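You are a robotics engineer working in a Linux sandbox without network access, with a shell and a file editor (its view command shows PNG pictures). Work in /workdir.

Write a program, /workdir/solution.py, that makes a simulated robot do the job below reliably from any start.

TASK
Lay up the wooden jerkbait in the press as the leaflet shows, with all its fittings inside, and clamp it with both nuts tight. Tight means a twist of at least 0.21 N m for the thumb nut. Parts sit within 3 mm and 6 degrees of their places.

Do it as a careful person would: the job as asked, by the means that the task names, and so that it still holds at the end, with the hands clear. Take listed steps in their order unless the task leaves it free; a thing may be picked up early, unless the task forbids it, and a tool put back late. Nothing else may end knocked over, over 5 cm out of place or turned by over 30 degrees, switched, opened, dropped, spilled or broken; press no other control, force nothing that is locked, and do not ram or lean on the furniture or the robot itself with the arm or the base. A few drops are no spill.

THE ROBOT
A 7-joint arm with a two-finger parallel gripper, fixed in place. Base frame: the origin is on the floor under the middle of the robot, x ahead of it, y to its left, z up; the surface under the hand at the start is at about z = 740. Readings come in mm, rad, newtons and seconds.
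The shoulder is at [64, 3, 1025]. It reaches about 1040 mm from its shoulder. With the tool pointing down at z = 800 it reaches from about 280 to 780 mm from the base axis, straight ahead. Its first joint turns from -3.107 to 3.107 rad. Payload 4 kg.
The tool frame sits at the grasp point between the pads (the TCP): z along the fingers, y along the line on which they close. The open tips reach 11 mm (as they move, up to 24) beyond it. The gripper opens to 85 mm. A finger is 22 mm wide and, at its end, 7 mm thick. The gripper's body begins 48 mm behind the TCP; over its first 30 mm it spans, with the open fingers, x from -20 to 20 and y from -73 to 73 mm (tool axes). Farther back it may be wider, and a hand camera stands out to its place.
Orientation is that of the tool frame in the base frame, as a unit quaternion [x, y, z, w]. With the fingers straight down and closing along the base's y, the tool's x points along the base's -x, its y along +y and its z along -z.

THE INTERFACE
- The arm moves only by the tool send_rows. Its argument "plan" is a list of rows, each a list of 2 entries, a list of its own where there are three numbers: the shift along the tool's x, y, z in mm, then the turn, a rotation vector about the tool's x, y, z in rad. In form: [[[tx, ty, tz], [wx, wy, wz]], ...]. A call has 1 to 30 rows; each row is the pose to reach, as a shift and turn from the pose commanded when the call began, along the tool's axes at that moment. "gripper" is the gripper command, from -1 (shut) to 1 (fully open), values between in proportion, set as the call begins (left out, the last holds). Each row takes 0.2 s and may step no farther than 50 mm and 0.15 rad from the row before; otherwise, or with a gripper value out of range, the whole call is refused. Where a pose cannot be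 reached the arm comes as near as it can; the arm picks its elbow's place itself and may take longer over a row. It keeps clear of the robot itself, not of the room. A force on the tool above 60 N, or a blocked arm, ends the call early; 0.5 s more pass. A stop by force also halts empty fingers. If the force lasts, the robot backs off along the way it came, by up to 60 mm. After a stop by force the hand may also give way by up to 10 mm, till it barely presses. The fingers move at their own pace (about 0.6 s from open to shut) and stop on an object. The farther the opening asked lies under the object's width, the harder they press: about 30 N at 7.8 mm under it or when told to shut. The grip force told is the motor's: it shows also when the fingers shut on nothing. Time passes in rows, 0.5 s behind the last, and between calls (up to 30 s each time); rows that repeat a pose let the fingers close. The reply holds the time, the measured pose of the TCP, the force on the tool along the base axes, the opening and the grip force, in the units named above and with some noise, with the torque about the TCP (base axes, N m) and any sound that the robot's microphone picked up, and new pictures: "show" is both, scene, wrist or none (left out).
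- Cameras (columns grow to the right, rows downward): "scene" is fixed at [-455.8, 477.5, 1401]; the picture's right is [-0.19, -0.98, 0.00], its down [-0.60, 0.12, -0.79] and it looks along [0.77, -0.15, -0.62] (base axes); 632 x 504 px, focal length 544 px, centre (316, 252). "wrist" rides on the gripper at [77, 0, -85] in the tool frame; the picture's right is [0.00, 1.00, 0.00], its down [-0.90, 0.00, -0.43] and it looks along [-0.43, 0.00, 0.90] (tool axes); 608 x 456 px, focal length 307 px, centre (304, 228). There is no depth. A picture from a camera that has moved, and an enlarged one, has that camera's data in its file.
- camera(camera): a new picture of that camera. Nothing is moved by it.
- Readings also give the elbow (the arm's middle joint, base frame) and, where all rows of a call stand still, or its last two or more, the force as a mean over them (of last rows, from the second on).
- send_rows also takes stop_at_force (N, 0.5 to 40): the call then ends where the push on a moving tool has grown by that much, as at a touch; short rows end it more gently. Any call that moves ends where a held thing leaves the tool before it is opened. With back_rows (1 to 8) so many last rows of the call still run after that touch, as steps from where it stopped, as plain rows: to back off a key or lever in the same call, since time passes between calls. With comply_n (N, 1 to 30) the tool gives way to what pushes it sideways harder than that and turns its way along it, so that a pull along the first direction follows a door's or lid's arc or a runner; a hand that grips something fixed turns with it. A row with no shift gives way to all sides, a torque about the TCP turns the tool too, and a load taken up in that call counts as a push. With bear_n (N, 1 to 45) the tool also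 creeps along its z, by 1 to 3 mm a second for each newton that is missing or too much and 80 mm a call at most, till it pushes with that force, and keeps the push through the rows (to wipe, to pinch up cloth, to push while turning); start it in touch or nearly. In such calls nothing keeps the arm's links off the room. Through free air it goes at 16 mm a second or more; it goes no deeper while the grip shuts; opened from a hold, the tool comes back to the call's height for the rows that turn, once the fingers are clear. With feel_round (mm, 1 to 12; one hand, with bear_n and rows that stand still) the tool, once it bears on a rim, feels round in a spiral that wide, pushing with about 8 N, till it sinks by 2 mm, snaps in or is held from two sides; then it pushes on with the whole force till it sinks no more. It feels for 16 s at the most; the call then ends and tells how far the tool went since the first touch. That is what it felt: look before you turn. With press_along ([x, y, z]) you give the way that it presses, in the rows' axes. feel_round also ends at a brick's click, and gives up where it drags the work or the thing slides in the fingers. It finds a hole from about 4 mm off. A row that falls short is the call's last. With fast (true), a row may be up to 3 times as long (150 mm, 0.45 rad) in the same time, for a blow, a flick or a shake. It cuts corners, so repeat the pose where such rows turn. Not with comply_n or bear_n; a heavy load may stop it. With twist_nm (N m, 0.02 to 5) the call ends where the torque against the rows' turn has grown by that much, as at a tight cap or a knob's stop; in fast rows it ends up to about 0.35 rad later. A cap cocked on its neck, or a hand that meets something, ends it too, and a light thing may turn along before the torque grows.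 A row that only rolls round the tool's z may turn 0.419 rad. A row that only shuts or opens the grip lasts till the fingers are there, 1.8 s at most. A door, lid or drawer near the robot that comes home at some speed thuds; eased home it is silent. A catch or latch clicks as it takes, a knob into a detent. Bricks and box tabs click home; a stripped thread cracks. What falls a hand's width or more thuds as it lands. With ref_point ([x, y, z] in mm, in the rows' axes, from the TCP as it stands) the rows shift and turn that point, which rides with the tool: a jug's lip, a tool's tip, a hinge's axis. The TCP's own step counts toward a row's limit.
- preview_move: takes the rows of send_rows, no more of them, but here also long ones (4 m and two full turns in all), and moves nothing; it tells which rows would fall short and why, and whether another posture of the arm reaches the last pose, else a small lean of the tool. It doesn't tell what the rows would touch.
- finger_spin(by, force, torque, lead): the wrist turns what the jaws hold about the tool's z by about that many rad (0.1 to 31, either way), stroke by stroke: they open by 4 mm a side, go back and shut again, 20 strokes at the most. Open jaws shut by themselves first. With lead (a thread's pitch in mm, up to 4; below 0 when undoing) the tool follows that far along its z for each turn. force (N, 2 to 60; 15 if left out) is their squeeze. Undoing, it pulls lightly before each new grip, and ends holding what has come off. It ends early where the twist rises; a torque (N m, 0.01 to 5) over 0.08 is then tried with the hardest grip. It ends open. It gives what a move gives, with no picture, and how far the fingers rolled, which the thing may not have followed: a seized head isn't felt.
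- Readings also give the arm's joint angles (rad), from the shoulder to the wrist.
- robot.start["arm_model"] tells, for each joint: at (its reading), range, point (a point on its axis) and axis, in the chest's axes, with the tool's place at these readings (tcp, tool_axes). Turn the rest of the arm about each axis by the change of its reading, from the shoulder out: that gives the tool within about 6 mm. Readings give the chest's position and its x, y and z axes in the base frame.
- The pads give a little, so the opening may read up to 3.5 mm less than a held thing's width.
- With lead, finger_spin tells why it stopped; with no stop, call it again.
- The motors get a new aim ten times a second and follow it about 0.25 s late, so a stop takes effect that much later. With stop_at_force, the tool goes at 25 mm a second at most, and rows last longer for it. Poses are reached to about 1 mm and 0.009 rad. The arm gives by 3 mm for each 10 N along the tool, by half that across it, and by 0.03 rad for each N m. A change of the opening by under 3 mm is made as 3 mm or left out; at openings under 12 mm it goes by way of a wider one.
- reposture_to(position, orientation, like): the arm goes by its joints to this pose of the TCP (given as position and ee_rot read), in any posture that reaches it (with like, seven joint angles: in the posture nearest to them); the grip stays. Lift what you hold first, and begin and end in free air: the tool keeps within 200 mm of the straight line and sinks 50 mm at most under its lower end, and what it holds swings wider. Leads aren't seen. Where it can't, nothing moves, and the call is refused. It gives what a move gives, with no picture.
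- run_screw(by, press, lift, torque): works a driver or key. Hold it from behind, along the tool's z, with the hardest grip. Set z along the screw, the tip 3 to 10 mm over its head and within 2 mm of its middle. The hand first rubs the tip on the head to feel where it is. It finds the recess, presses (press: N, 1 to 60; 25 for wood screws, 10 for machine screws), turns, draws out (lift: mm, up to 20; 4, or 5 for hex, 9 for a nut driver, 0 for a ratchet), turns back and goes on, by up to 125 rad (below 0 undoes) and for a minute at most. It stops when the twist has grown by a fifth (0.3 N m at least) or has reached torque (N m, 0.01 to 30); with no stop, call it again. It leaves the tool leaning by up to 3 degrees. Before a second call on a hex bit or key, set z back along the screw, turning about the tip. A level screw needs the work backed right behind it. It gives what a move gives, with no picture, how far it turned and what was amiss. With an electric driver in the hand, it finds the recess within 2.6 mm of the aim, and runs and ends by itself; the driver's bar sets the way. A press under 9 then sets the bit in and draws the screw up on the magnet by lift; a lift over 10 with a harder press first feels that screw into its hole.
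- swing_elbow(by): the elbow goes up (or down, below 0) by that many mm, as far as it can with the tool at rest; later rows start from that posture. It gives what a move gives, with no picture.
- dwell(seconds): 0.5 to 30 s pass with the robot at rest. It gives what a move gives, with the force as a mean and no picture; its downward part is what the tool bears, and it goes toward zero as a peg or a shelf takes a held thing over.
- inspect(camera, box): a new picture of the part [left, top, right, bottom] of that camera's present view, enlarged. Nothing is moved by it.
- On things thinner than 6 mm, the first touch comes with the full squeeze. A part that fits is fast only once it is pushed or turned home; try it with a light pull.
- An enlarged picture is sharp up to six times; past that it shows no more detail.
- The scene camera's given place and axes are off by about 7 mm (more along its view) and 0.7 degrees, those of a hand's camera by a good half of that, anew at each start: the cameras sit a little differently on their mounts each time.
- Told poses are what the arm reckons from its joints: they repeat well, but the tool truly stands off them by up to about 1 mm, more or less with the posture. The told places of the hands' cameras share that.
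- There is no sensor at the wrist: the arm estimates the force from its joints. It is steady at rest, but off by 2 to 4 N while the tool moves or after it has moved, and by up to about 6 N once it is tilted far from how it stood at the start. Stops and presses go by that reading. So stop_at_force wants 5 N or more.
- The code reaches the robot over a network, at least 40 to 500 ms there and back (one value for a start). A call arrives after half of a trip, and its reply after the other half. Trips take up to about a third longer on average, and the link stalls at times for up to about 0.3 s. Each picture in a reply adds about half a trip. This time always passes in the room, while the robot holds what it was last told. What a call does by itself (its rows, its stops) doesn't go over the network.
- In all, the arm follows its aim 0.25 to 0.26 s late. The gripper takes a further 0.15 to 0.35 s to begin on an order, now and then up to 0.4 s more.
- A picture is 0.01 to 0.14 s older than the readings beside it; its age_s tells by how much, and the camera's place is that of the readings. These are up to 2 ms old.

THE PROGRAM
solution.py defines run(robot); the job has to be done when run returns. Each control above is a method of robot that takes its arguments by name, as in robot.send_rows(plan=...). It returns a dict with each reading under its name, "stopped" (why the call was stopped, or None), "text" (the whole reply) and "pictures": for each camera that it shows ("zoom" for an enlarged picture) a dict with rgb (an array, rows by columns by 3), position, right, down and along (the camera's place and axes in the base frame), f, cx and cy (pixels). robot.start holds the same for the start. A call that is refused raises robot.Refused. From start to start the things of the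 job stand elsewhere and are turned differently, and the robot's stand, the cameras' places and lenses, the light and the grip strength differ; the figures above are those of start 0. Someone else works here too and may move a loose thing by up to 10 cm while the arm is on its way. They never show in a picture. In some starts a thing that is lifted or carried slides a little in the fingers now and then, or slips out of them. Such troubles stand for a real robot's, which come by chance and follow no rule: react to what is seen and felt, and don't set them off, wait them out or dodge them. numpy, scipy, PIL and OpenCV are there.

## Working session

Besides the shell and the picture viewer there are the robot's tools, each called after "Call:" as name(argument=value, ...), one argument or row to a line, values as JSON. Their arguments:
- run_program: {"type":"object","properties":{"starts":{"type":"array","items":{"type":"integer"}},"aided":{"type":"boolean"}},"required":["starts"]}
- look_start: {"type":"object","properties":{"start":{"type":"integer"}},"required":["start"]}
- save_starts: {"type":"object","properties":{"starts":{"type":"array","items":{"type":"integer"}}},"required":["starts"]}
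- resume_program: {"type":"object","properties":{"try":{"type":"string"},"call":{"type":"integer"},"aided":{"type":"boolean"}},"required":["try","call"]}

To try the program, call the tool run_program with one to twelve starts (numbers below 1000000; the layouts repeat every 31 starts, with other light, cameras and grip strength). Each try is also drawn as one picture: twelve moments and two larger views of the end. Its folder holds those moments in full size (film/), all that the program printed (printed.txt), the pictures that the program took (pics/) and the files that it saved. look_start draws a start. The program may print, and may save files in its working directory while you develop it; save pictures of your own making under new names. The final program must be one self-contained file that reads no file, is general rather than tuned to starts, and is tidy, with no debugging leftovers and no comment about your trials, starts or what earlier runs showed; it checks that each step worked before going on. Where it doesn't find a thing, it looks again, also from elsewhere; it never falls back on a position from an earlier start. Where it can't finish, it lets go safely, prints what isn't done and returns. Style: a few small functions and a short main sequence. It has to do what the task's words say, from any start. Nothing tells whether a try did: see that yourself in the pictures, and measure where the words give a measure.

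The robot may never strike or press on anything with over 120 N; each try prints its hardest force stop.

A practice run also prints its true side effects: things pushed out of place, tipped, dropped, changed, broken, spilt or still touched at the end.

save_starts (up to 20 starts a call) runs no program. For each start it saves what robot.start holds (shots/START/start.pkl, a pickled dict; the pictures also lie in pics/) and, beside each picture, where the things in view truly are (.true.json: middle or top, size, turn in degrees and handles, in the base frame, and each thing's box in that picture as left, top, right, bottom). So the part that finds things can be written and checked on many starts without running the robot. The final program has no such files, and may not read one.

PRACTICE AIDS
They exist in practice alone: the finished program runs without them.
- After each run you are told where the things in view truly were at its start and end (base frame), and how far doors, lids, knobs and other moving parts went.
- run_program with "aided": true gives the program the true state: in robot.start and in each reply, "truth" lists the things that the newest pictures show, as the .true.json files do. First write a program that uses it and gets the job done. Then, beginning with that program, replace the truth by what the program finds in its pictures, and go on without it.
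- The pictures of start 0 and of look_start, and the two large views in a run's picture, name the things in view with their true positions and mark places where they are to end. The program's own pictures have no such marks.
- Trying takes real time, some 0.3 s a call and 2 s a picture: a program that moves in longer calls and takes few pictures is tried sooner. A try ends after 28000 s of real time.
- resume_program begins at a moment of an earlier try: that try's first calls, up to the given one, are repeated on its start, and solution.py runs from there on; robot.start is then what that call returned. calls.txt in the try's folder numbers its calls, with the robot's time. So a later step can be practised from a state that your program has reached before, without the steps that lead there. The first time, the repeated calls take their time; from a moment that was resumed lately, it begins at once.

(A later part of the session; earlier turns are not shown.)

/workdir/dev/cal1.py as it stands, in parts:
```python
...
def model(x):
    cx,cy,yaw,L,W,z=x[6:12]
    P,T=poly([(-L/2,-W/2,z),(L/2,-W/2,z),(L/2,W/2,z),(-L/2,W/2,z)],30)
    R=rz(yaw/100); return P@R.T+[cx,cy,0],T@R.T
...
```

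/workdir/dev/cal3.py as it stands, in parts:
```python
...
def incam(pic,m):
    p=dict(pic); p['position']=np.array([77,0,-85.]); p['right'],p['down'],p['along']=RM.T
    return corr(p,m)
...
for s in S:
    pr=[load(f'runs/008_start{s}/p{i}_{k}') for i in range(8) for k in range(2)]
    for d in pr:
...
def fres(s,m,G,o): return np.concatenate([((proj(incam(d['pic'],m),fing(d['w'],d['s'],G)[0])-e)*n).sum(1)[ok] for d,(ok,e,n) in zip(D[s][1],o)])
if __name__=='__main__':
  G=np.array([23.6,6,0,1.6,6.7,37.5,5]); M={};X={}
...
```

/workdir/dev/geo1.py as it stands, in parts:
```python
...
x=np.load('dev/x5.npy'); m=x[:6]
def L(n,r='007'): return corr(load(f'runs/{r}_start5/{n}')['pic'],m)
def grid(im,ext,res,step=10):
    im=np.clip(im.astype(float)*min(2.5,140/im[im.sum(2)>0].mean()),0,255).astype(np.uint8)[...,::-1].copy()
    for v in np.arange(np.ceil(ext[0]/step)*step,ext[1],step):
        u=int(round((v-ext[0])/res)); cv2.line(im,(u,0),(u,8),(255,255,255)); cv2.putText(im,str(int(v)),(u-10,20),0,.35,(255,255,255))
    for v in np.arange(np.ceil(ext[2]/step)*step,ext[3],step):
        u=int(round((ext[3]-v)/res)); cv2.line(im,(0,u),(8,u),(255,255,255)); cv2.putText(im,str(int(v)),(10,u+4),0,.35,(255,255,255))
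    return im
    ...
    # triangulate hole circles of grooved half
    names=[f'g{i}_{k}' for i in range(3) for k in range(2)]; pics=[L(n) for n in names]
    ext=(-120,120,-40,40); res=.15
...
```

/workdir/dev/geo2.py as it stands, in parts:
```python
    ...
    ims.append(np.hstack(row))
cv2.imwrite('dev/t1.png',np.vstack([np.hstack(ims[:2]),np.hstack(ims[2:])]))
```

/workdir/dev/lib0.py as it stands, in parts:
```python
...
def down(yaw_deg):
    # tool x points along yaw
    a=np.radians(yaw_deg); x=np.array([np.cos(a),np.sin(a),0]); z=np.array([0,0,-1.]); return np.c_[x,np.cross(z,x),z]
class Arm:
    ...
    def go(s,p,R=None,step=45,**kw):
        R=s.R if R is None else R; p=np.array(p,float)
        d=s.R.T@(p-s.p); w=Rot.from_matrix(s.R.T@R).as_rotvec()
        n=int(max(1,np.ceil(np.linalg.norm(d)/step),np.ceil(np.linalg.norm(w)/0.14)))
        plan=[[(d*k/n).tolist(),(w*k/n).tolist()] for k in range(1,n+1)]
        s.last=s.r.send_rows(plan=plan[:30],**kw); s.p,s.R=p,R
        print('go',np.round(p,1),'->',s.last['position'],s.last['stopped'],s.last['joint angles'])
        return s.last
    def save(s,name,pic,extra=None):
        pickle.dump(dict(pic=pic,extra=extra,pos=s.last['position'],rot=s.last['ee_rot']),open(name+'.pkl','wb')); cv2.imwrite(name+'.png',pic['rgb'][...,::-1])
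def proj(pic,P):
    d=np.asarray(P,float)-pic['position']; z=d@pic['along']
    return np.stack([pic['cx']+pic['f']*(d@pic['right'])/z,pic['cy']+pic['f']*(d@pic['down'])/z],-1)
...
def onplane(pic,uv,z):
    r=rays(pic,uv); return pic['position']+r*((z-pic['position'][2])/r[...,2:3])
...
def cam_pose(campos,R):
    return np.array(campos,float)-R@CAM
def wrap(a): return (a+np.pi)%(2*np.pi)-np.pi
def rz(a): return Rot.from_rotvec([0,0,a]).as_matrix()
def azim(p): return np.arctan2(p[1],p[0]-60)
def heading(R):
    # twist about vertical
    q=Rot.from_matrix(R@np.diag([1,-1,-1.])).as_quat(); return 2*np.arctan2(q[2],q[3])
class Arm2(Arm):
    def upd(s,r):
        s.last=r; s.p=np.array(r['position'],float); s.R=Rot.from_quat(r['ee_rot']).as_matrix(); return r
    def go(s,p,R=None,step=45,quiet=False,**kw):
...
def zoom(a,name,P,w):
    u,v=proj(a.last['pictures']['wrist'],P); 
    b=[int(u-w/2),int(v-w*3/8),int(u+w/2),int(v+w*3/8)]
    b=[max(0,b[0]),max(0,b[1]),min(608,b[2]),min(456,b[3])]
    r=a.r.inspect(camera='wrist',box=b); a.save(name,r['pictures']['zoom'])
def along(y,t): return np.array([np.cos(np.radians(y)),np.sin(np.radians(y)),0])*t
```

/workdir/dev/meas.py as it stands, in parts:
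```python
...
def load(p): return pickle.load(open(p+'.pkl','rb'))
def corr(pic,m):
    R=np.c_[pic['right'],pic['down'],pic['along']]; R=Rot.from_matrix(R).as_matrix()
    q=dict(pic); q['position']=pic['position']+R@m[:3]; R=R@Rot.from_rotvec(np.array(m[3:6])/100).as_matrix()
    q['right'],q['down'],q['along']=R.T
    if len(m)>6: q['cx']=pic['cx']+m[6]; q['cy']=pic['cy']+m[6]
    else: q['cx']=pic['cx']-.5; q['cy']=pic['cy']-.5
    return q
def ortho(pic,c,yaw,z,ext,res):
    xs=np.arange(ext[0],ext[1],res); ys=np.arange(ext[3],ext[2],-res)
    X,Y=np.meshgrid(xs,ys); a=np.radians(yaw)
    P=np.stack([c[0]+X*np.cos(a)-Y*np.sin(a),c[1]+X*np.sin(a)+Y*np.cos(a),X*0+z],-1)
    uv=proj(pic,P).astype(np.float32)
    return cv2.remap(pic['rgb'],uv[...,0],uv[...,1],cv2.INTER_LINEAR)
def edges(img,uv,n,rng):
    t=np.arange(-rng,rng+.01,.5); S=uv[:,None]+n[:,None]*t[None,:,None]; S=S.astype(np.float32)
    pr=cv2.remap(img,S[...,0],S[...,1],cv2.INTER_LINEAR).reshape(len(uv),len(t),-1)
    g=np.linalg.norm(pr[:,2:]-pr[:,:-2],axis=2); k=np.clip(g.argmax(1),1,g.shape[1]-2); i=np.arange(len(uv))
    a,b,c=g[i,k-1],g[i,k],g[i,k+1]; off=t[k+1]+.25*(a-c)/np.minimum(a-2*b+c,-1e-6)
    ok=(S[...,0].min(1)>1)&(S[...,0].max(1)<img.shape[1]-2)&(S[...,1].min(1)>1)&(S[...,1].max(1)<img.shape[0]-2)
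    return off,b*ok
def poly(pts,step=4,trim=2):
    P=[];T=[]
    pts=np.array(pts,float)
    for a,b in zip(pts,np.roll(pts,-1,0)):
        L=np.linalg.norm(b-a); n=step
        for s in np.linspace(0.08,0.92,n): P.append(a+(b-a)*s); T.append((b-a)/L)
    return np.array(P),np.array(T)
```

```bash
cd /workdir
cat > dev/geo3.py <<'E'
from meas import *
np.set_printoptions(suppress=True,linewidth=170)
A0=np.radians(25.45); RM=np.array([[0,-np.cos(A0),-np.sin(A0)],[1,0,0],[0,-np.sin(A0),np.cos(A0)]])
m=np.array([2.9,-2.53,.06,.02,.67,-.24])
def V(n,r='007'):
    d=load(f'runs/{r}_start5/{n}'); p=dict(d['pic']); Rc=Rot.from_matrix(np.c_[p['right'],p['down'],p['along']]).as_matrix()
    p['position']=np.array(d['pos'])+Rc@RM.T@[77,0,-85.]; q=corr(p,m); q['im']=np.sqrt(cv2.GaussianBlur(p['rgb'].astype(np.float32),(0,0),.7))*16; return q
def circ(c,r,n=40,a0=0,a1=2*np.pi):
    a=np.linspace(a0,a1,n,endpoint=False); return np.array(c)+r*np.c_[np.cos(a),np.sin(a),0*a],np.c_[-np.sin(a),np.cos(a),0*a]
def line(a,b,n=10):
    a=np.array(a,float);b=np.array(b,float); return a+(b-a)*np.linspace(0,1,n)[:,None],np.tile((b-a)/np.linalg.norm(b-a),(n,1))
def cat(*l): return np.vstack([a for a,b in l]),np.vstack([b for a,b in l])
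def place(PT,x,y,yaw,z=0): R=rz(np.radians(yaw)); return PT[0]@R.T+[x,y,z],PT[1]@R.T
def seek(q,P,T,rng):
    uv=proj(q,P); t=proj(q,P+T)-uv; n=np.c_[-t[:,1],t[:,0]]; n/=np.linalg.norm(n,axis=1)[:,None]
    off,s=edges(q['im'],uv,n,rng); return s>3,uv+n*off[:,None],n
def fit(model,x,views,rngs=(8,5,3,2,2)):
    x=np.array(x,float); x0=x.copy()
    for rng in rngs:
        o=[seek(q,*model(x),rng) for q in views]
        r=least_squares(lambda x:np.concatenate([((proj(q,model(x)[0])-e)*n).sum(1)[ok] for q,(ok,e,n) in zip(views,o)]+[(x-x0)*.02]),x,loss='cauchy',f_scale=max(.4,rng/5)); x=r.x
    print('  res',np.median(abs(r.fun)).round(2),len(r.fun),end=' '); return x
def draw(q,PT):
    im=np.clip(q['rgb'][...,::-1]*min(2.5,130/q['rgb'].mean()),0,255).astype(np.uint8).copy()
    for u,v in proj(q,PT[0]):
        if 0<=u<im.shape[1]-1 and 0<=v<im.shape[0]-1: im[int(round(v)),int(round(u))]=(0,255,0)
    return im
if __name__=='__main__':
    G=[V(f'g{i}_{k}') for i in range(3) for k in range(2)]
    H0=[(-52,12,4.3),(-8,13.5,6.3),(41,11,4.3),(-46,-12.5,6.3),(-12,-13.5,7.4),(13,-12.5,5.1)]
    def gm(x):
        h=x[4:22].reshape(6,3); g,a,b,Ln=x[22:26]
        return place(cat(*[circ((u,v,0),r) for u,v,r in h],line((-95,g,0),(95,g,0),30),line((-95,-g,0),(95,-g,0),30),*[line((c+s*g,-4,0),(c+s*g,-21,0)) for c in (a,b) for s in (-1,1)],*[line((s*Ln,t*2.5,0),(s*Ln,t*4.3,0),5) for s in (-1,1) for t in (-1,1)]),*x[:4])
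    x=fit(gm,[193,453,-59.3,766,*np.ravel(H0),1.8,-29,34.5,100],G,(14,10,6,4,3,2,2)); print(x[:4].round(2),x[22:].round(2)); print(x[4:22].reshape(6,3).round(2))
    def outline(views,pose,xs,w0,rng):
        out=[]
        for u,w in zip(xs,w0):
            e=[]
            for s in (-1,1):
                PT=place(line((u-1,s*w,0),(u+1,s*w,0),3),*pose)
                for q in views:
                    ok,uv,n=seek(q,*PT,rng)
                    if ok[1]: e.append(s*((onplane(q,uv[1],pose[3])-[*pose[:2],0])@rz(np.radians(pose[2])))[1])
            out.append(np.mean(e) if e else np.nan)
        return np.round(out,2)
    xs=np.array([-99,-96,-92,-88,-82,-72,-60,-52,-45,-35,-20,0,10,20,30,45,60,75,90,99]); w0=np.interp(xs,[-100,-91,-82,-72,-45,0,20,60,100],[4.5,12,16.5,20.5,26,27,25.5,18,7])
    print(xs); print(outline(G[:2],x[:4],xs,w0,8))
    Pv=[V(f'p{i}_{k}') for i in range(9) for k in range(2)]
    p=fit(lambda x:place(poly([(-115,-36,0),(115,-36,0),(115,36,0),(-115,36,0)],30),*x),[475,322.4,-123.9,762],Pv); print(p.round(2))
    print(outline(Pv[:2],p,xs,w0+1,8))
    print(fit(lambda x:place(cat(*[line((s*x[0],-4,0),(s*x[0],4,0)) for s in (-1,1)]),*p),[101],Pv,(3,2,2)))
    print('plate',fit(lambda x:place(poly([(-x[0],-x[1],0),(x[0],-x[1],0),(x[0],x[1],0),(-x[0],x[1],0)],30),*p[:3],x[2]),[155,45,756],Pv))
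    Pv.append(V('stud_0'))
    print('post',fit(lambda x:place(cat(circ((x[0],0,0),x[1]),circ((-x[0],0,0),x[1])),*p[:3],x[2]),[135,8,788],Pv,(10,6,4,3,2)))
    print('stud',fit(lambda x:place(cat(circ((x[0],0,0),x[1]),circ((-x[0],0,0),x[1])),*p[:3],x[2]),[135,3,813],Pv,(6,4,3,2)))
    Q=[V(f'{n}_{k}') for n in ('pl','pl2') for k in range(2)]
    from geo1 import grid
    def both(qs,c,yaw,z,ext,res):
        a=[ortho(q,c,yaw,z,ext,res) for q in qs]; o=a[0].copy()
        for b in a[1:]:
            k=cv2.erode((o.sum(2)>0).astype(np.uint8),np.ones((5,5)))==0; o[k]=b[k]
        return grid(o,ext,res)
    ext=(-120,120,-40,40)
    cv2.imwrite('dev/t1.png',np.vstack([both(Q[:2],(262,494),-59.3,766,ext,.15),both(Q[2:],(262,494),-59.3,766,ext,.15),both([V('w_0'),V('w_1')],(325,531),-59.3,762,ext,.15)]))
E
python3 dev/geo3.py
```

```text
  res 0.4 1063 [194.43 451.76 -59.39 767.02] [  1.96 -29.03  33.67  99.54]
[[-51.98  11.92   4.28]
 [ -8.31  13.41   6.17]
 [ 39.59  10.97   4.32]
 [-45.94 -12.46   6.18]
 [-12.15 -13.43   7.37]
 [ 12.68 -12.43   5.08]]
[-99 -96 -92 -88 -82 -72 -60 -52 -45 -35 -20   0  10  20  30  45  60  75  90  99]
[ 5.56  8.38 11.64 13.84 16.83 20.29 23.29 24.83 25.82 26.23 26.46 26.61 26.21 25.08 23.49 20.77 17.89 14.22 10.    7.13]
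  res 0.67 1145 [ 474.95  322.56 -123.94  761.72]
[ 7.23  9.95 13.   15.1  18.   21.   23.88 25.86 26.46 26.47 26.76 26.9  26.46 25.38 24.16 21.44 18.09 14.79 10.52  8.26]
  res 0.41 181 [100.89916799]
  res 0.49 999 plate [154.62630579  44.8113547  754.11529076]
  res 0.64 729 post [134.67939656   7.94784828 789.3509366 ]
  res 0.61 722 stud [134.67940565   3.03503278 813.66562168]
```

View /workdir/dev/t1.png

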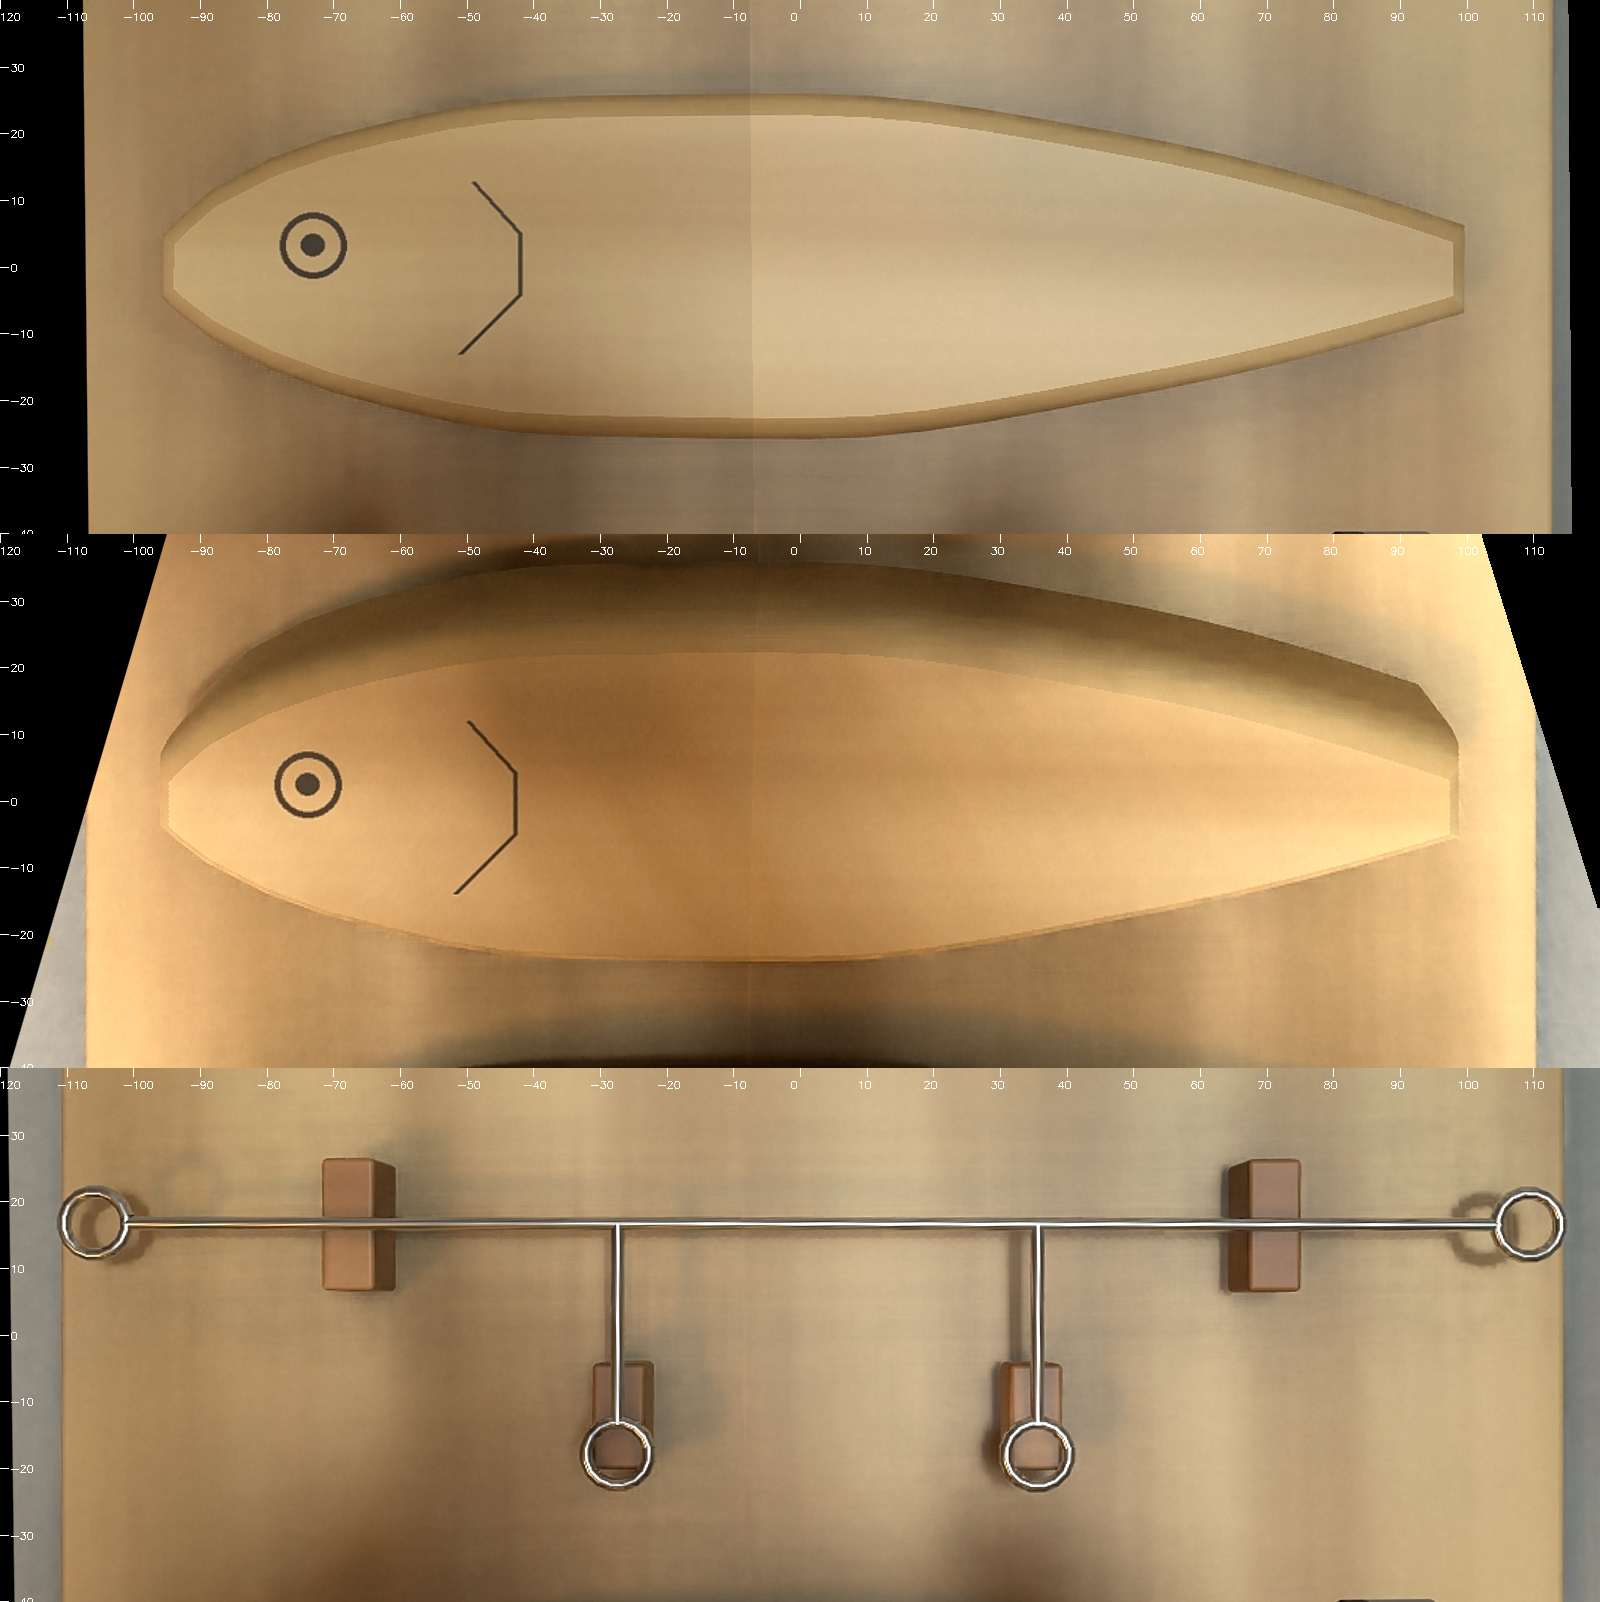

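```bash
cd /workdir && cat > dev/geo4.py <<'E'
from geo3 import *
N=[V('nut_0'),V('nut_1'),V('nut_2')]+[V(f'fit_{k}','006') for k in (1,2,3)]
def sil(q,c,r,z0,z1):
    d=q['position'][:2]-c[:2]; L=np.linalg.norm(d); a=np.arctan2(d[1],d[0]); b=np.arccos(min(1,r/L))
    return cat(*[line((c[0]+r*np.cos(a+s*b),c[1]+r*np.sin(a+s*b),z0),(c[0]+r*np.cos(a+s*b),c[1]+r*np.sin(a+s*b),z1)) for s in(-1,1)])
def side(q,c,res=.06,ext=(-20,20,-4,26)):
    d=q['position'][:2]-c[:2]; d/=np.linalg.norm(d); t=np.array([-d[1],d[0],0])
    X,Z=np.meshgrid(np.arange(ext[0],ext[1],res),np.arange(ext[3],ext[2],-res))
    uv=proj(q,np.array(c)+X[...,None]*t+Z[...,None]*[0,0,1]).astype(np.float32); return cv2.remap(q['rgb'],uv[...,0],uv[...,1],1)
from geo1 import grid
ims=[grid(side(N[0],np.array([638,186,749.]),ext=(-18,18,-18,32),res=.07),(-18,18,-18,32),.07,2),grid(side(N[1],np.array([646,137,749.]),ext=(-10,10,-18,32),res=.07),(-10,10,-18,32),.07,2),grid(side(N[1],np.array([689,135,749.]),ext=(-10,10,-18,32),res=.07),(-10,10,-18,32),.07,2)]
ext=(-18,18,-25,25); ims.append(grid(ortho(N[3],(638,186),0,766,ext,.07),ext,.07,2))
top=np.hstack(ims)
ims=[]
for q,c,z,yaw in [(N[4],(729,138),769,0),(N[4],(689,135),769,0),(N[5],(547,161),769,0),(N[3],(663,225),753,-8),(V('bar_1'),np.array([712,36])+along(44,-135)[:2],771,44)]:
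    ext=(-11,11,-18,18) if z!=771 else (-18,8,-18,18); ims.append(grid(ortho(q,c,yaw,z,ext,.07),ext,.07,2))
bot=np.hstack(ims); w=max(top.shape[1],bot.shape[1])
cv2.imwrite('dev/t1.png',np.vstack([np.pad(a,((0,0),(0,w-a.shape[1]),(0,0))) for a in (top,bot)]))
Q=[V(f'pl_{k}') for k in range(2)]
xs=np.array([-95,-92,-88,-82,-72,-60,-52,-45,-35,-20,0,10,20,30,45,60,75,90,95]); w0=np.interp(xs,[-96,-89,-80,-70,-45,0,20,60,96],[3.3,9,13.5,17,21.8,22.8,21.2,14.2,4.1]); pose=[262+1.95*.51,494-1.95*.86,-59.4,766]
out=[]
for u,w in zip(xs,w0):
    e=[]
    for s in (-1,1):
        PT=place(line((u-1,s*w,0),(u+1,s*w,0),3),*pose)
        for q in Q:
            ok,uv,n=seek(q,*PT,6); 
            if 2<uv[1,0]<605: e.append(s*((onplane(q,uv[1],766)-[*pose[:2],0])@rz(np.radians(pose[2])))[1])
    out.append(np.mean(e))
print(xs,np.round(out,2))
E
python3 dev/geo4.py
```

```text
[-95 -92 -88 -82 -72 -60 -52 -45 -35 -20   0  10  20  30  45  60  75  90  95] [ 4.27  6.83  9.53 12.62 16.34 19.27 20.94 21.89 22.38 22.63 22.67 22.26 21.17 19.56 16.85 13.92 10.22  5.88  4.36]
```

View /workdir/dev/t1.png

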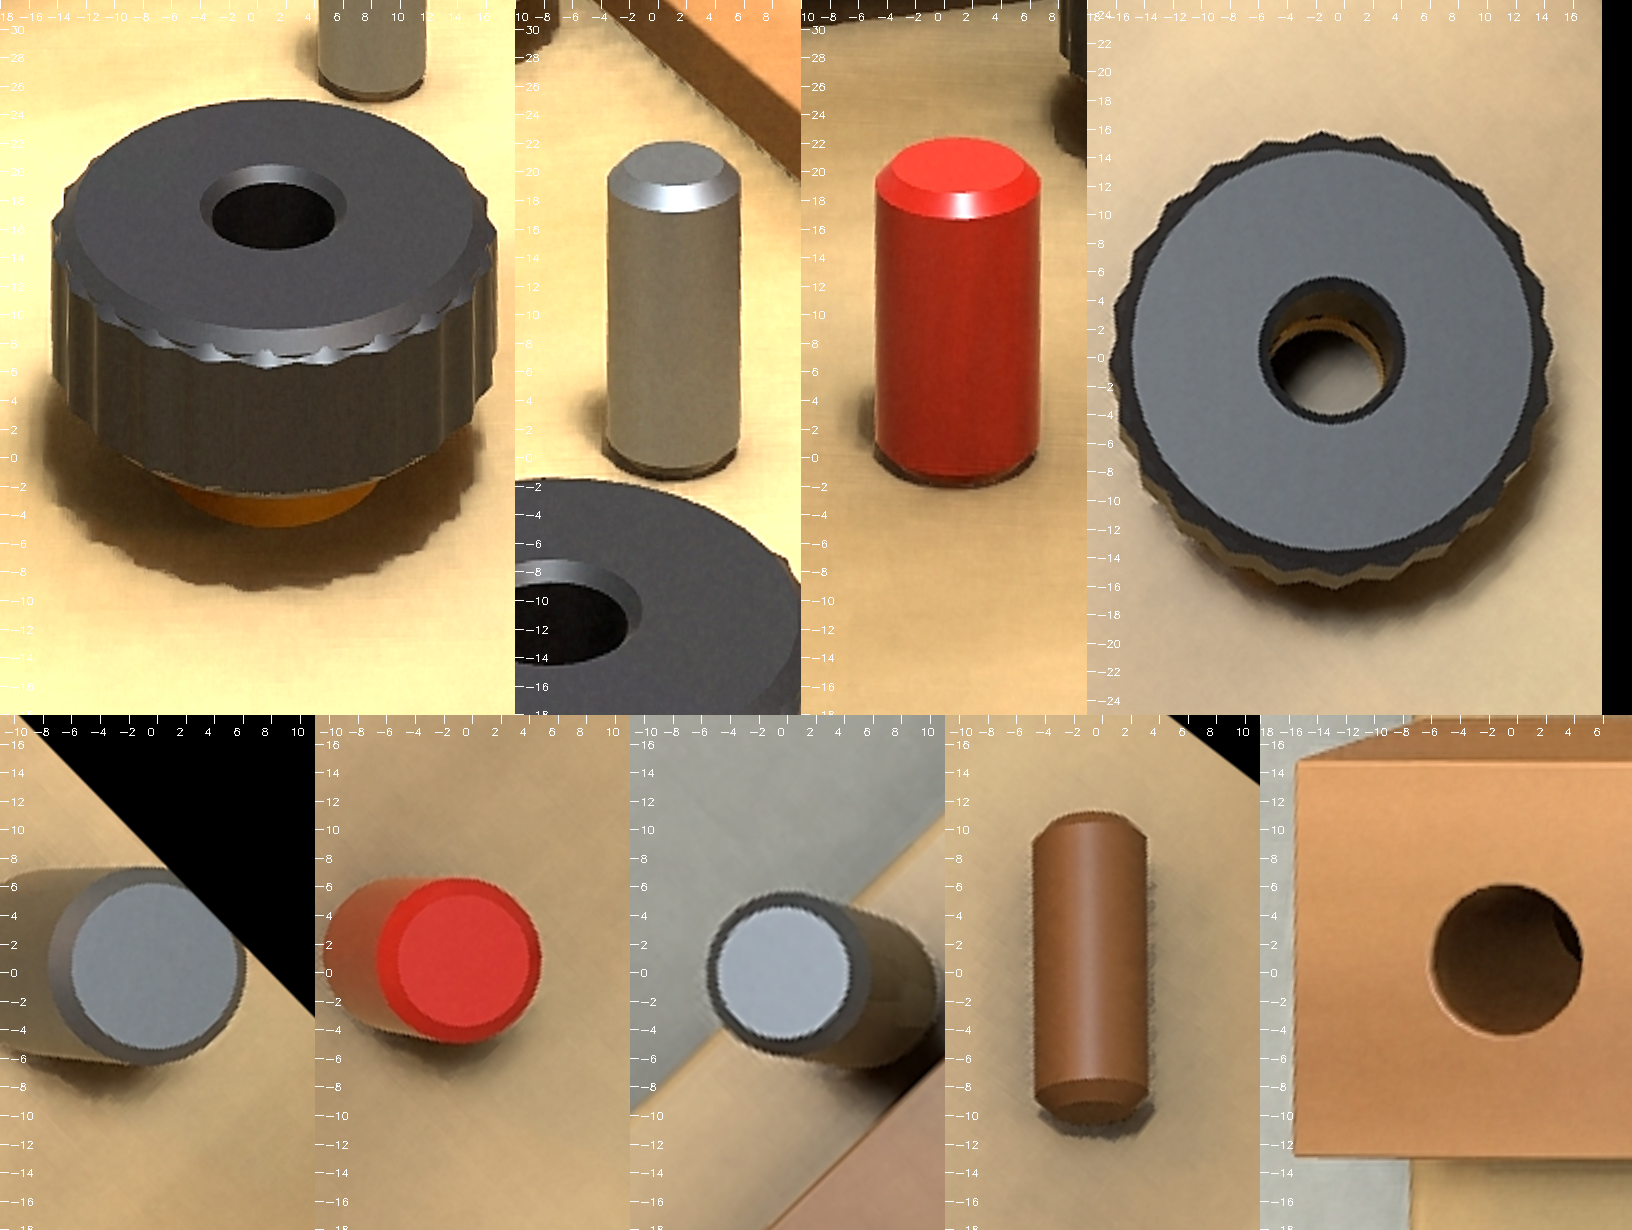

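```bash
cd /workdir
cat > dev/lay4.py <<'E'
import pickle, numpy as np, json
out=[]
for s in range(31):
    t=json.load(open(f'shots/{s}/pics/000_scene.true.json'))['things']
    d=pickle.load(open(f'shots/{s}/start.pkl','rb')); p=d['pictures']['scene']
    c=p['position']+p['along']*(740-p['position'][2])/p['along'][2]
    az=lambda v:np.degrees(np.arctan2(v[1],v[0]-60)); rr=lambda v:np.hypot(v[0]-60,v[1])
    T={x['name']:x['centre'] for x in t}
    sm=[x['centre'] for x in t if x['size'][0]<40]
    out.append([az(c),rr(c),az(T['glue press'])-az(c),az(T['grooved lure half'])-az(c),az(T['clamp bar'])-az(c),min(map(az,sm))-az(c),max(map(az,sm))-az(c),min(map(rr,sm)),max(map(rr,sm))])
out=np.array(out); print(out.min(0).round()); print(out.mean(0).round()); print(out.max(0).round())
E
python3 dev/lay4.py
cat > solution.py <<'E'
import sys; sys.path.insert(0,'/workdir/dev')
from lib0 import *
def run(robot):
    a=Arm2(robot); T=robot.start['truth']; pickle.dump(T,open('T.pkl','wb'))
    def repo(p,R):
        az=azim(p)
        a.upd(robot.reposture_to(position=list(map(float,p)),orientation=Rot.from_matrix(R).as_quat().tolist(),like=[az,0.4,0,1.5,0,1.3,float(wrap(heading(R)-az))]))
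    p=robot.start['pictures']['scene']; c=p['position']+p['along']*(740-p['position'][2])/p['along'][2]; az0=np.degrees(azim(c))
    S=np.array([60,0,0.])
    def shot(name,tiles=()):
        a.upd(robot.send_rows(plan=[[[0,0,0],[0,0,0]]],show='wrist')); a.save(name,a.last['pictures']['wrist'],(a.last['grip_width'],a.last['truth']))
        for k,b in enumerate(tiles): a.save(f'{name}_{k}',robot.inspect(camera='wrist',box=b)['pictures']['zoom'],(a.last['grip_width'],))
    first=True
    for i,d in enumerate([36,0,-36]):
        R=down(az0+d)@Rot.from_rotvec([0,0.44,0]).as_matrix(); P=S+along(az0+d,520)+[0,0,1090]
        if first: repo(P,R); first=False
        else: a.go(P,R,quiet=True)
        shot(f's{i}')
    for i,(d,r) in enumerate([(-22,600),(-46,600)]):
        R=down(az0+d)@Rot.from_rotvec([0,0.35,0]).as_matrix(); P=S+along(az0+d,r)+[0,0,1030]
        a.go(P,R,quiet=True); u=[0,130][1-i]
        shot(f'f{i}',[[u+x,y,u+x+248,y+186] for y in (0,170) for x in (0,230)])
    k=0
    for t in a.last['truth']:
        if t['size'][0]<40 and t['tilt']>5:
            P=np.array(t['centre']); az=np.degrees(azim(P))
            for tt in (0.3,-0.3):
                R=down(az+40)@Rot.from_rotvec([0,tt,0]).as_matrix(); a.go(cam_pose(P-230*(R@np.array([-0.43,0,0.903])),R),R,quiet=True); shot(f'x{k}',[[233,172,375,278]]); k+=1
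    R=down(az0); a.go(S+along(az0,480)+[0,0,950],R,quiet=True)
    for g in [1,-0.5]:
        a.upd(robot.send_rows(plan=[[[0,0,0],[0,0,0]]],gripper=g)); shot(f'g{g}',[[110,250,310,400],[298,250,498,400]] if g==1 else [[204,235,404,385]])
E
```

```text
[ 25. 443. -10.  27. -52. -47. -31. 380. 595.]
[ 46. 559.   6.  40. -36. -33. -17. 505. 674.]
[ 63. 680.  19.  53. -13. -18.   3. 599. 728.]
```

Call:
run_program(
  starts=[0,9,19,27,28,30],
  aided=true,
)

```text
start 0: the program ran to its end; ended at 38 s after 26 calls; force stops 0; side effects: none; picture: runs/012_start0/film.png
truly, at the start (base frame, mm): glue press middle [386.0, 406.0, 777.0], turned 150.0 degrees; grooved lure half middle [50.0, 509.0, 757.0], turned -47.0 degrees; wire harness middle [161.0, 614.0, 762.0], turned -47.0 degrees; large lead weight middle [562.0, 255.0, 759.0], turned 42.0 degrees; medium lead weight middle [636.0, 209.0, 759.0], turned -156.0 degrees; small lead weight middle [636.0, 124.0, 759.0], turned -41.0 degrees; red rattle middle [592.0, 83.0, 761.0], turned -40.0 degrees; beech dowel middle [559.0, 144.0, 759.0], turned 92.0 degrees; beech dowel middle [591.0, 158.0, 759.0], turned -142.0 degrees; plain lure half middle [108.0, 564.0, 757.0], turned -47.0 degrees; clamp bar middle [590.0, -20.0, 761.0], turned 135.0 degrees; thumb nut middle [563.0, 191.0, 757.0], turned -19.0 degrees; thumb nut middle [603.0, 241.0, 757.0], turned 117.0 degrees; weights board middle [581.0, 125.0, 747.0], turned -40.0 degrees
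truly, at the end (base frame, mm): glue press middle [386.0, 406.0, 777.0], turned 150.0 degrees; grooved lure half middle [50.0, 509.0, 757.0], turned -47.0 degrees; wire harness middle [161.0, 614.0, 762.0], turned -47.0 degrees; large lead weight middle [562.0, 255.0, 759.0], turned 42.0 degrees; medium lead weight middle [636.0, 209.0, 759.0], turned -156.0 degrees; small lead weight middle [636.0, 124.0, 759.0], turned -41.0 degrees; red rattle middle [592.0, 83.0, 761.0], turned -40.0 degrees; beech dowel middle [559.0, 144.0, 759.0], turned 92.0 degrees; beech dowel middle [591.0, 158.0, 759.0], turned -142.0 degrees; plain lure half middle [108.0, 564.0, 757.0], turned -47.0 degrees; clamp bar middle [590.0, -20.0, 761.0], turned 135.0 degrees; thumb nut middle [563.0, 191.0, 757.0], turned -19.0 degrees; thumb nut middle [603.0, 241.0, 757.0], turned 117.0 degrees; jerkbait leaflet middle [571.0, 561.0, 873.0], turned -41.0 degrees; weights board middle [581.0, 125.0, 747.0], turned -40.0 degrees; jerkbait board middle [112.0, 567.0, 750.0], turned -47.0 degrees

start 9: the program crashed; ended at 0 s after 1 calls; force stops 0; side effects: none; picture: runs/012_start9/film.png
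truly, at the start (base frame, mm): glue press middle [412.0, 478.0, 777.0], turned 21.0 degrees; grooved lure half middle [150.0, 645.0, 757.0], turned -30.0 degrees; wire harness middle [226.0, 778.0, 762.0], turned -30.0 degrees; large lead weight middle [703.0, 274.0, 759.0], turned 103.0 degrees; medium lead weight middle [642.0, 243.0, 761.0], turned -52.0 degrees; small lead weight middle [649.0, 338.0, 759.0], turned -44.0 degrees; red rattle middle [573.0, 367.0, 759.0], turned -83.0 degrees; beech dowel middle [517.0, 292.0, 761.0], turned -48.0 degrees; beech dowel middle [597.0, 344.0, 759.0], turned 76.0 degrees; plain lure half middle [190.0, 715.0, 757.0], turned -30.0 degrees; clamp bar middle [697.0, 219.0, 763.0], turned 42.0 degrees; thumb nut middle [484.0, 320.0, 753.0], turned -149.0 degrees; thumb nut middle [622.0, 419.0, 757.0], turned -74.0 degrees; weights board middle [637.0, 286.0, 747.0], turned -48.0 degrees
truly, at the end (base frame, mm): glue press middle [412.0, 478.0, 777.0], turned 21.0 degrees; grooved lure half middle [150.0, 645.0, 757.0], turned -30.0 degrees; wire harness middle [226.0, 778.0, 762.0], turned -30.0 degrees; large lead weight middle [703.0, 274.0, 759.0], turned 103.0 degrees; medium lead weight middle [642.0, 243.0, 761.0], turned -52.0 degrees; small lead weight middle [649.0, 338.0, 759.0], turned -44.0 degrees; red rattle middle [573.0, 367.0, 759.0], turned -83.0 degrees; beech dowel middle [517.0, 292.0, 761.0], turned -48.0 degrees; beech dowel middle [597.0, 344.0, 759.0], turned 76.0 degrees; plain lure half middle [190.0, 715.0, 757.0], turned -30.0 degrees; clamp bar middle [697.0, 219.0, 763.0], turned 42.0 degrees; thumb nut middle [484.0, 320.0, 753.0], turned -149.0 degrees; thumb nut middle [622.0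, 419.0, 757.0], turned -74.0 degrees; weights board middle [637.0, 286.0, 747.0], turned -48.0 degrees
Traceback (most recent call last):
  File "solution.py", line 16, in run
    if first: repo(P,R); first=False
              ~~~~^^^^^
  File "solution.py", line 7, in repo
    a.upd(robot.reposture_to(position=list(map(float,p)),orientation=Rot.from_matrix(R).as_quat().tolist(),like=[az,0.4,0,1.5,0,1.3,float(wrap(heading(R)-az))]))
          ~~~~~~~~~~~~~~~~~~^^^^^^^^^^^^^^^^^^^^^^^^^^^^^^^^^^^^^^^^^^^^^^^^^^^^^^^^^^^^^^^^^^^^^^^^^^^^^^^^^^^^^^^^^^^^^^^^^^^^^^^^^^^^^^^^^^^^^^^^^^^^^^^^^^^^
Refused: it found no way there; nothing moved

start 19: the program ran to its end; ended at 44 s after 32 calls; force stops 0; side effects: none; picture: runs/012_start19/film.png
truly, at the start (base frame, mm): glue press middle [381.0, 325.0, 777.0], turned 146.0 degrees; grooved lure half middle [81.0, 479.0, 757.0], turned -47.0 degrees; wire harness middle [193.0, 582.0, 762.0], turned -47.0 degrees; large lead weight middle [492.0, 133.0, 759.0], turned 57.0 degrees; medium lead weight middle [639.0, 197.0, 759.0], turned 175.0 degrees; small lead weight middle [615.0, 124.0, 759.0], turned -62.0 degrees; red rattle middle [570.0, 186.0, 759.0], turned -105.0 degrees; beech dowel middle [739.0, 116.0, 759.0], turned -39.0 degrees; beech dowel middle [572.0, -17.0, 758.0], turned -82.0 degrees; plain lure half middle [139.0, 533.0, 757.0], turned -47.0 degrees; clamp bar middle [680.0, 23.0, 763.0], turned 40.0 degrees; thumb nut middle [601.0, 226.0, 757.0], turned -6.0 degrees; thumb nut middle [683.0, 155.0, 757.0], turned 41.0 degrees; jerkbait board middle [143.0, 536.0, 750.0], turned -47.0 degrees
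truly, at the end (base frame, mm): glue press middle [381.0, 325.0, 777.0], turned 146.0 degrees; grooved lure half middle [81.0, 479.0, 757.0], turned -47.0 degrees; wire harness middle [193.0, 582.0, 762.0], turned -47.0 degrees; large lead weight middle [492.0, 133.0, 759.0], turned 57.0 degrees; medium lead weight middle [639.0, 197.0, 759.0], turned 175.0 degrees; small lead weight middle [615.0, 124.0, 759.0], turned -62.0 degrees; red rattle middle [570.0, 186.0, 759.0], turned -105.0 degrees; beech dowel middle [739.0, 116.0, 759.0], turned -39.0 degrees; beech dowel middle [572.0, -17.0, 758.0], turned -82.0 degrees; plain lure half middle [139.0, 533.0, 757.0], turned -47.0 degrees; clamp bar middle [680.0, 23.0, 763.0], turned 40.0 degrees; thumb nut middle [601.0, 226.0, 757.0], turned -6.0 degrees; thumb nut middle [683.0, 155.0, 757.0], turned 41.0 degrees; jerkbait leaflet middle [658.0, 490.0, 873.0], turned -43.0 degrees; weights board middle [622.0, 92.0, 747.0], turned -50.0 degrees; jerkbait board middle [143.0, 536.0, 750.0], turned -47.0 degrees

start 27: the program crashed; ended at 0 s after 1 calls; force stops 0; side effects: none; picture: runs/012_start27/film.png
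truly, at the start (base frame, mm): glue press middle [356.0, 419.0, 777.0], turned -147.0 degrees; grooved lure half middle [115.0, 549.0, 757.0], turned -44.0 degrees; wire harness middle [220.0, 660.0, 762.0], turned -44.0 degrees; large lead weight middle [537.0, 198.0, 747.0], turned -133.0 degrees; medium lead weight middle [665.0, 126.0, 759.0], turned -92.0 degrees; small lead weight middle [642.0, 162.0, 759.0], turned 107.0 degrees; red rattle middle [727.0, 177.0, 759.0], turned -154.0 degrees; beech dowel middle [593.0, 229.0, 759.0], turned 10.0 degrees; beech dowel middle [701.0, 159.0, 759.0], turned -10.0 degrees; plain lure half middle [170.0, 607.0, 757.0], turned -44.0 degrees; clamp bar middle [722.0, 68.0, 763.0], turned 51.0 degrees; thumb nut middle [629.0, 207.0, 757.0], turned -39.0 degrees; thumb nut middle [659.0, 245.0, 757.0], turned 172.0 degrees; jerkbait board middle [174.0, 611.0, 750.0], turned -44.0 degrees
truly, at the end (base frame, mm): glue press middle [356.0, 419.0, 777.0], turned -147.0 degrees; grooved lure half middle [115.0, 549.0, 757.0], turned -44.0 degrees; wire harness middle [220.0, 660.0, 762.0], turned -44.0 degrees; large lead weight middle [537.0, 198.0, 747.0], turned -133.0 degrees; medium lead weight middle [665.0, 126.0, 759.0], turned -92.0 degrees; small lead weight middle [642.0, 162.0, 759.0], turned 107.0 degrees; red rattle middle [727.0, 177.0, 759.0], turned -154.0 degrees; beech dowel middle [593.0, 229.0, 759.0], turned 10.0 degrees; beech dowel middle [701.0, 159.0, 759.0], turned -10.0 degrees; plain lure half middle [170.0, 607.0, 757.0], turned -44.0 degrees; clamp bar middle [722.0, 68.0, 763.0], turned 51.0 degrees; thumb nut middle [629.0, 207.0, 757.0], turned -39.0 degrees; thumb nut middle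 [659.0, 245.0, 757.0], turned 172.0 degrees; jerkbait board middle [174.0, 611.0, 750.0], turned -44.0 degrees
Traceback (most recent call last):
  File "solution.py", line 16, in run
    if first: repo(P,R); first=False
              ~~~~^^^^^
  File "solution.py", line 7, in repo
    a.upd(robot.reposture_to(position=list(map(float,p)),orientation=Rot.from_matrix(R).as_quat().tolist(),like=[az,0.4,0,1.5,0,1.3,float(wrap(heading(R)-az))]))
          ~~~~~~~~~~~~~~~~~~^^^^^^^^^^^^^^^^^^^^^^^^^^^^^^^^^^^^^^^^^^^^^^^^^^^^^^^^^^^^^^^^^^^^^^^^^^^^^^^^^^^^^^^^^^^^^^^^^^^^^^^^^^^^^^^^^^^^^^^^^^^^^^^^^^^^
Refused: it found no way there; nothing moved

start 28: the program crashed; ended at 0 s after 1 calls; force stops 0; side effects: none; picture: runs/012_start28/film.png
truly, at the start (base frame, mm): glue press middle [439.0, 381.0, 777.0], turned 118.0 degrees; grooved lure half middle [54.0, 584.0, 757.0], turned 148.0 degrees; wire harness middle [226.0, 645.0, 762.0], turned -46.0 degrees; large lead weight middle [527.0, 203.0, 747.0], turned -135.0 degrees; medium lead weight middle [609.0, 118.0, 759.0], turned 115.0 degrees; small lead weight middle [512.0, 154.0, 759.0], turned -150.0 degrees; red rattle middle [691.0, 101.0, 759.0], turned -14.0 degrees; beech dowel middle [624.0, 139.0, 759.0], turned 52.0 degrees; beech dowel middle [604.0, 255.0, 759.0], turned 47.0 degrees; plain lure half middle [174.0, 595.0, 757.0], turned -46.0 degrees; clamp bar middle [756.0, 101.0, 762.0], turned -135.0 degrees; thumb nut middle [578.0, 230.0, 757.0], turned 58.0 degrees; thumb nut middle [645.0, 214.0, 757.0], turned 173.0 degrees; weights board middle [612.0, 99.0, 747.0], turned -45.0 degrees
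truly, at the end (base frame, mm): glue press middle [439.0, 381.0, 777.0], turned 118.0 degrees; grooved lure half middle [54.0, 584.0, 757.0], turned 148.0 degrees; wire harness middle [226.0, 645.0, 762.0], turned -46.0 degrees; large lead weight middle [527.0, 203.0, 747.0], turned -135.0 degrees; medium lead weight middle [609.0, 118.0, 759.0], turned 115.0 degrees; small lead weight middle [512.0, 154.0, 759.0], turned -150.0 degrees; red rattle middle [691.0, 101.0, 759.0], turned -14.0 degrees; beech dowel middle [624.0, 139.0, 759.0], turned 52.0 degrees; beech dowel middle [604.0, 255.0, 759.0], turned 47.0 degrees; plain lure half middle [174.0, 595.0, 757.0], turned -46.0 degrees; clamp bar middle [756.0, 101.0, 762.0], turned -135.0 degrees; thumb nut middle [578.0, 230.0, 757.0], turned 58.0 degrees; thumb nut middle [645.0, 214.0, 757.0], turned 173.0 degrees; weights board middle [612.0, 99.0, 747.0], turned -45.0 degrees
Traceback (most recent call last):
  File "solution.py", line 16, in run
    if first: repo(P,R); first=False
              ~~~~^^^^^
  File "solution.py", line 7, in repo
    a.upd(robot.reposture_to(position=list(map(float,p)),orientation=Rot.from_matrix(R).as_quat().tolist(),like=[az,0.4,0,1.5,0,1.3,float(wrap(heading(R)-az))]))
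          ~~~~~~~~~~~~~~~~~~^^^^^^^^^^^^^^^^^^^^^^^^^^^^^^^^^^^^^^^^^^^^^^^^^^^^^^^^^^^^^^^^^^^^^^^^^^^^^^^^^^^^^^^^^^^^^^^^^^^^^^^^^^^^^^^^^^^^^^^^^^^^^^^^^^^^
Refused: it found no way there; nothing moved

start 30: the program ran to its end; ended at 31 s after 26 calls; force stops 0; side effects: none; picture: runs/012_start30/film.png
truly, at the start (base frame, mm): glue press middle [341.0, 412.0, 777.0], turned 166.0 degrees; grooved lure half middle [-5.0, 613.0, 757.0], turned -60.0 degrees; wire harness middle [128.0, 689.0, 762.0], turned -60.0 degrees; large lead weight middle [555.0, 255.0, 759.0], turned 167.0 degrees; medium lead weight middle [595.0, 260.0, 759.0], turned -14.0 degrees; small lead weight middle [497.0, 219.0, 759.0], turned -151.0 degrees; red rattle middle [607.0, 156.0, 759.0], turned -63.0 degrees; beech dowel middle [555.0, 304.0, 759.0], turned -45.0 degrees; plain lure half middle [65.0, 653.0, 757.0], turned -60.0 degrees; clamp bar middle [600.0, 99.0, 763.0], turned 41.0 degrees; thumb nut middle [472.0, 257.0, 757.0], turned 156.0 degrees; thumb nut middle [586.0, 192.0, 757.0], turned -49.0 degrees; jerkbait board middle [69.0, 655.0, 750.0], turned -60.0 degrees; jerkbait leaflet middle [487.0, 646.0, 873.0], turned -46.0 degrees
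truly, at the end (base frame, mm): glue press middle [341.0, 412.0, 777.0], turned 166.0 degrees; grooved lure half middle [-5.0, 613.0, 757.0], turned -60.0 degrees; wire harness middle [128.0, 689.0, 762.0], turned -60.0 degrees; large lead weight middle [555.0, 255.0, 759.0], turned 167.0 degrees; medium lead weight middle [595.0, 260.0, 759.0], turned -14.0 degrees; small lead weight middle [497.0, 219.0, 759.0], turned -151.0 degrees; red rattle middle [607.0, 156.0, 759.0], turned -63.0 degrees; beech dowel middle [555.0, 304.0, 759.0], turned -45.0 degrees; plain lure half middle [65.0, 653.0, 757.0], turned -60.0 degrees; clamp bar middle [600.0, 99.0, 763.0], turned 41.0 degrees; thumb nut middle [472.0, 257.0, 757.0], turned 156.0 degrees; thumb nut middle [586.0, 192.0, 757.0], turned -49.0 degrees; jerkbait leaflet middle [487.0, 646.0, 873.0], turned -46.0 degrees; weights board middle [542.0, 167.0, 747.0], turned -49.0 degrees; jerkbait board middle [69.0, 655.0, 750.0], turned -60.0 degrees
```

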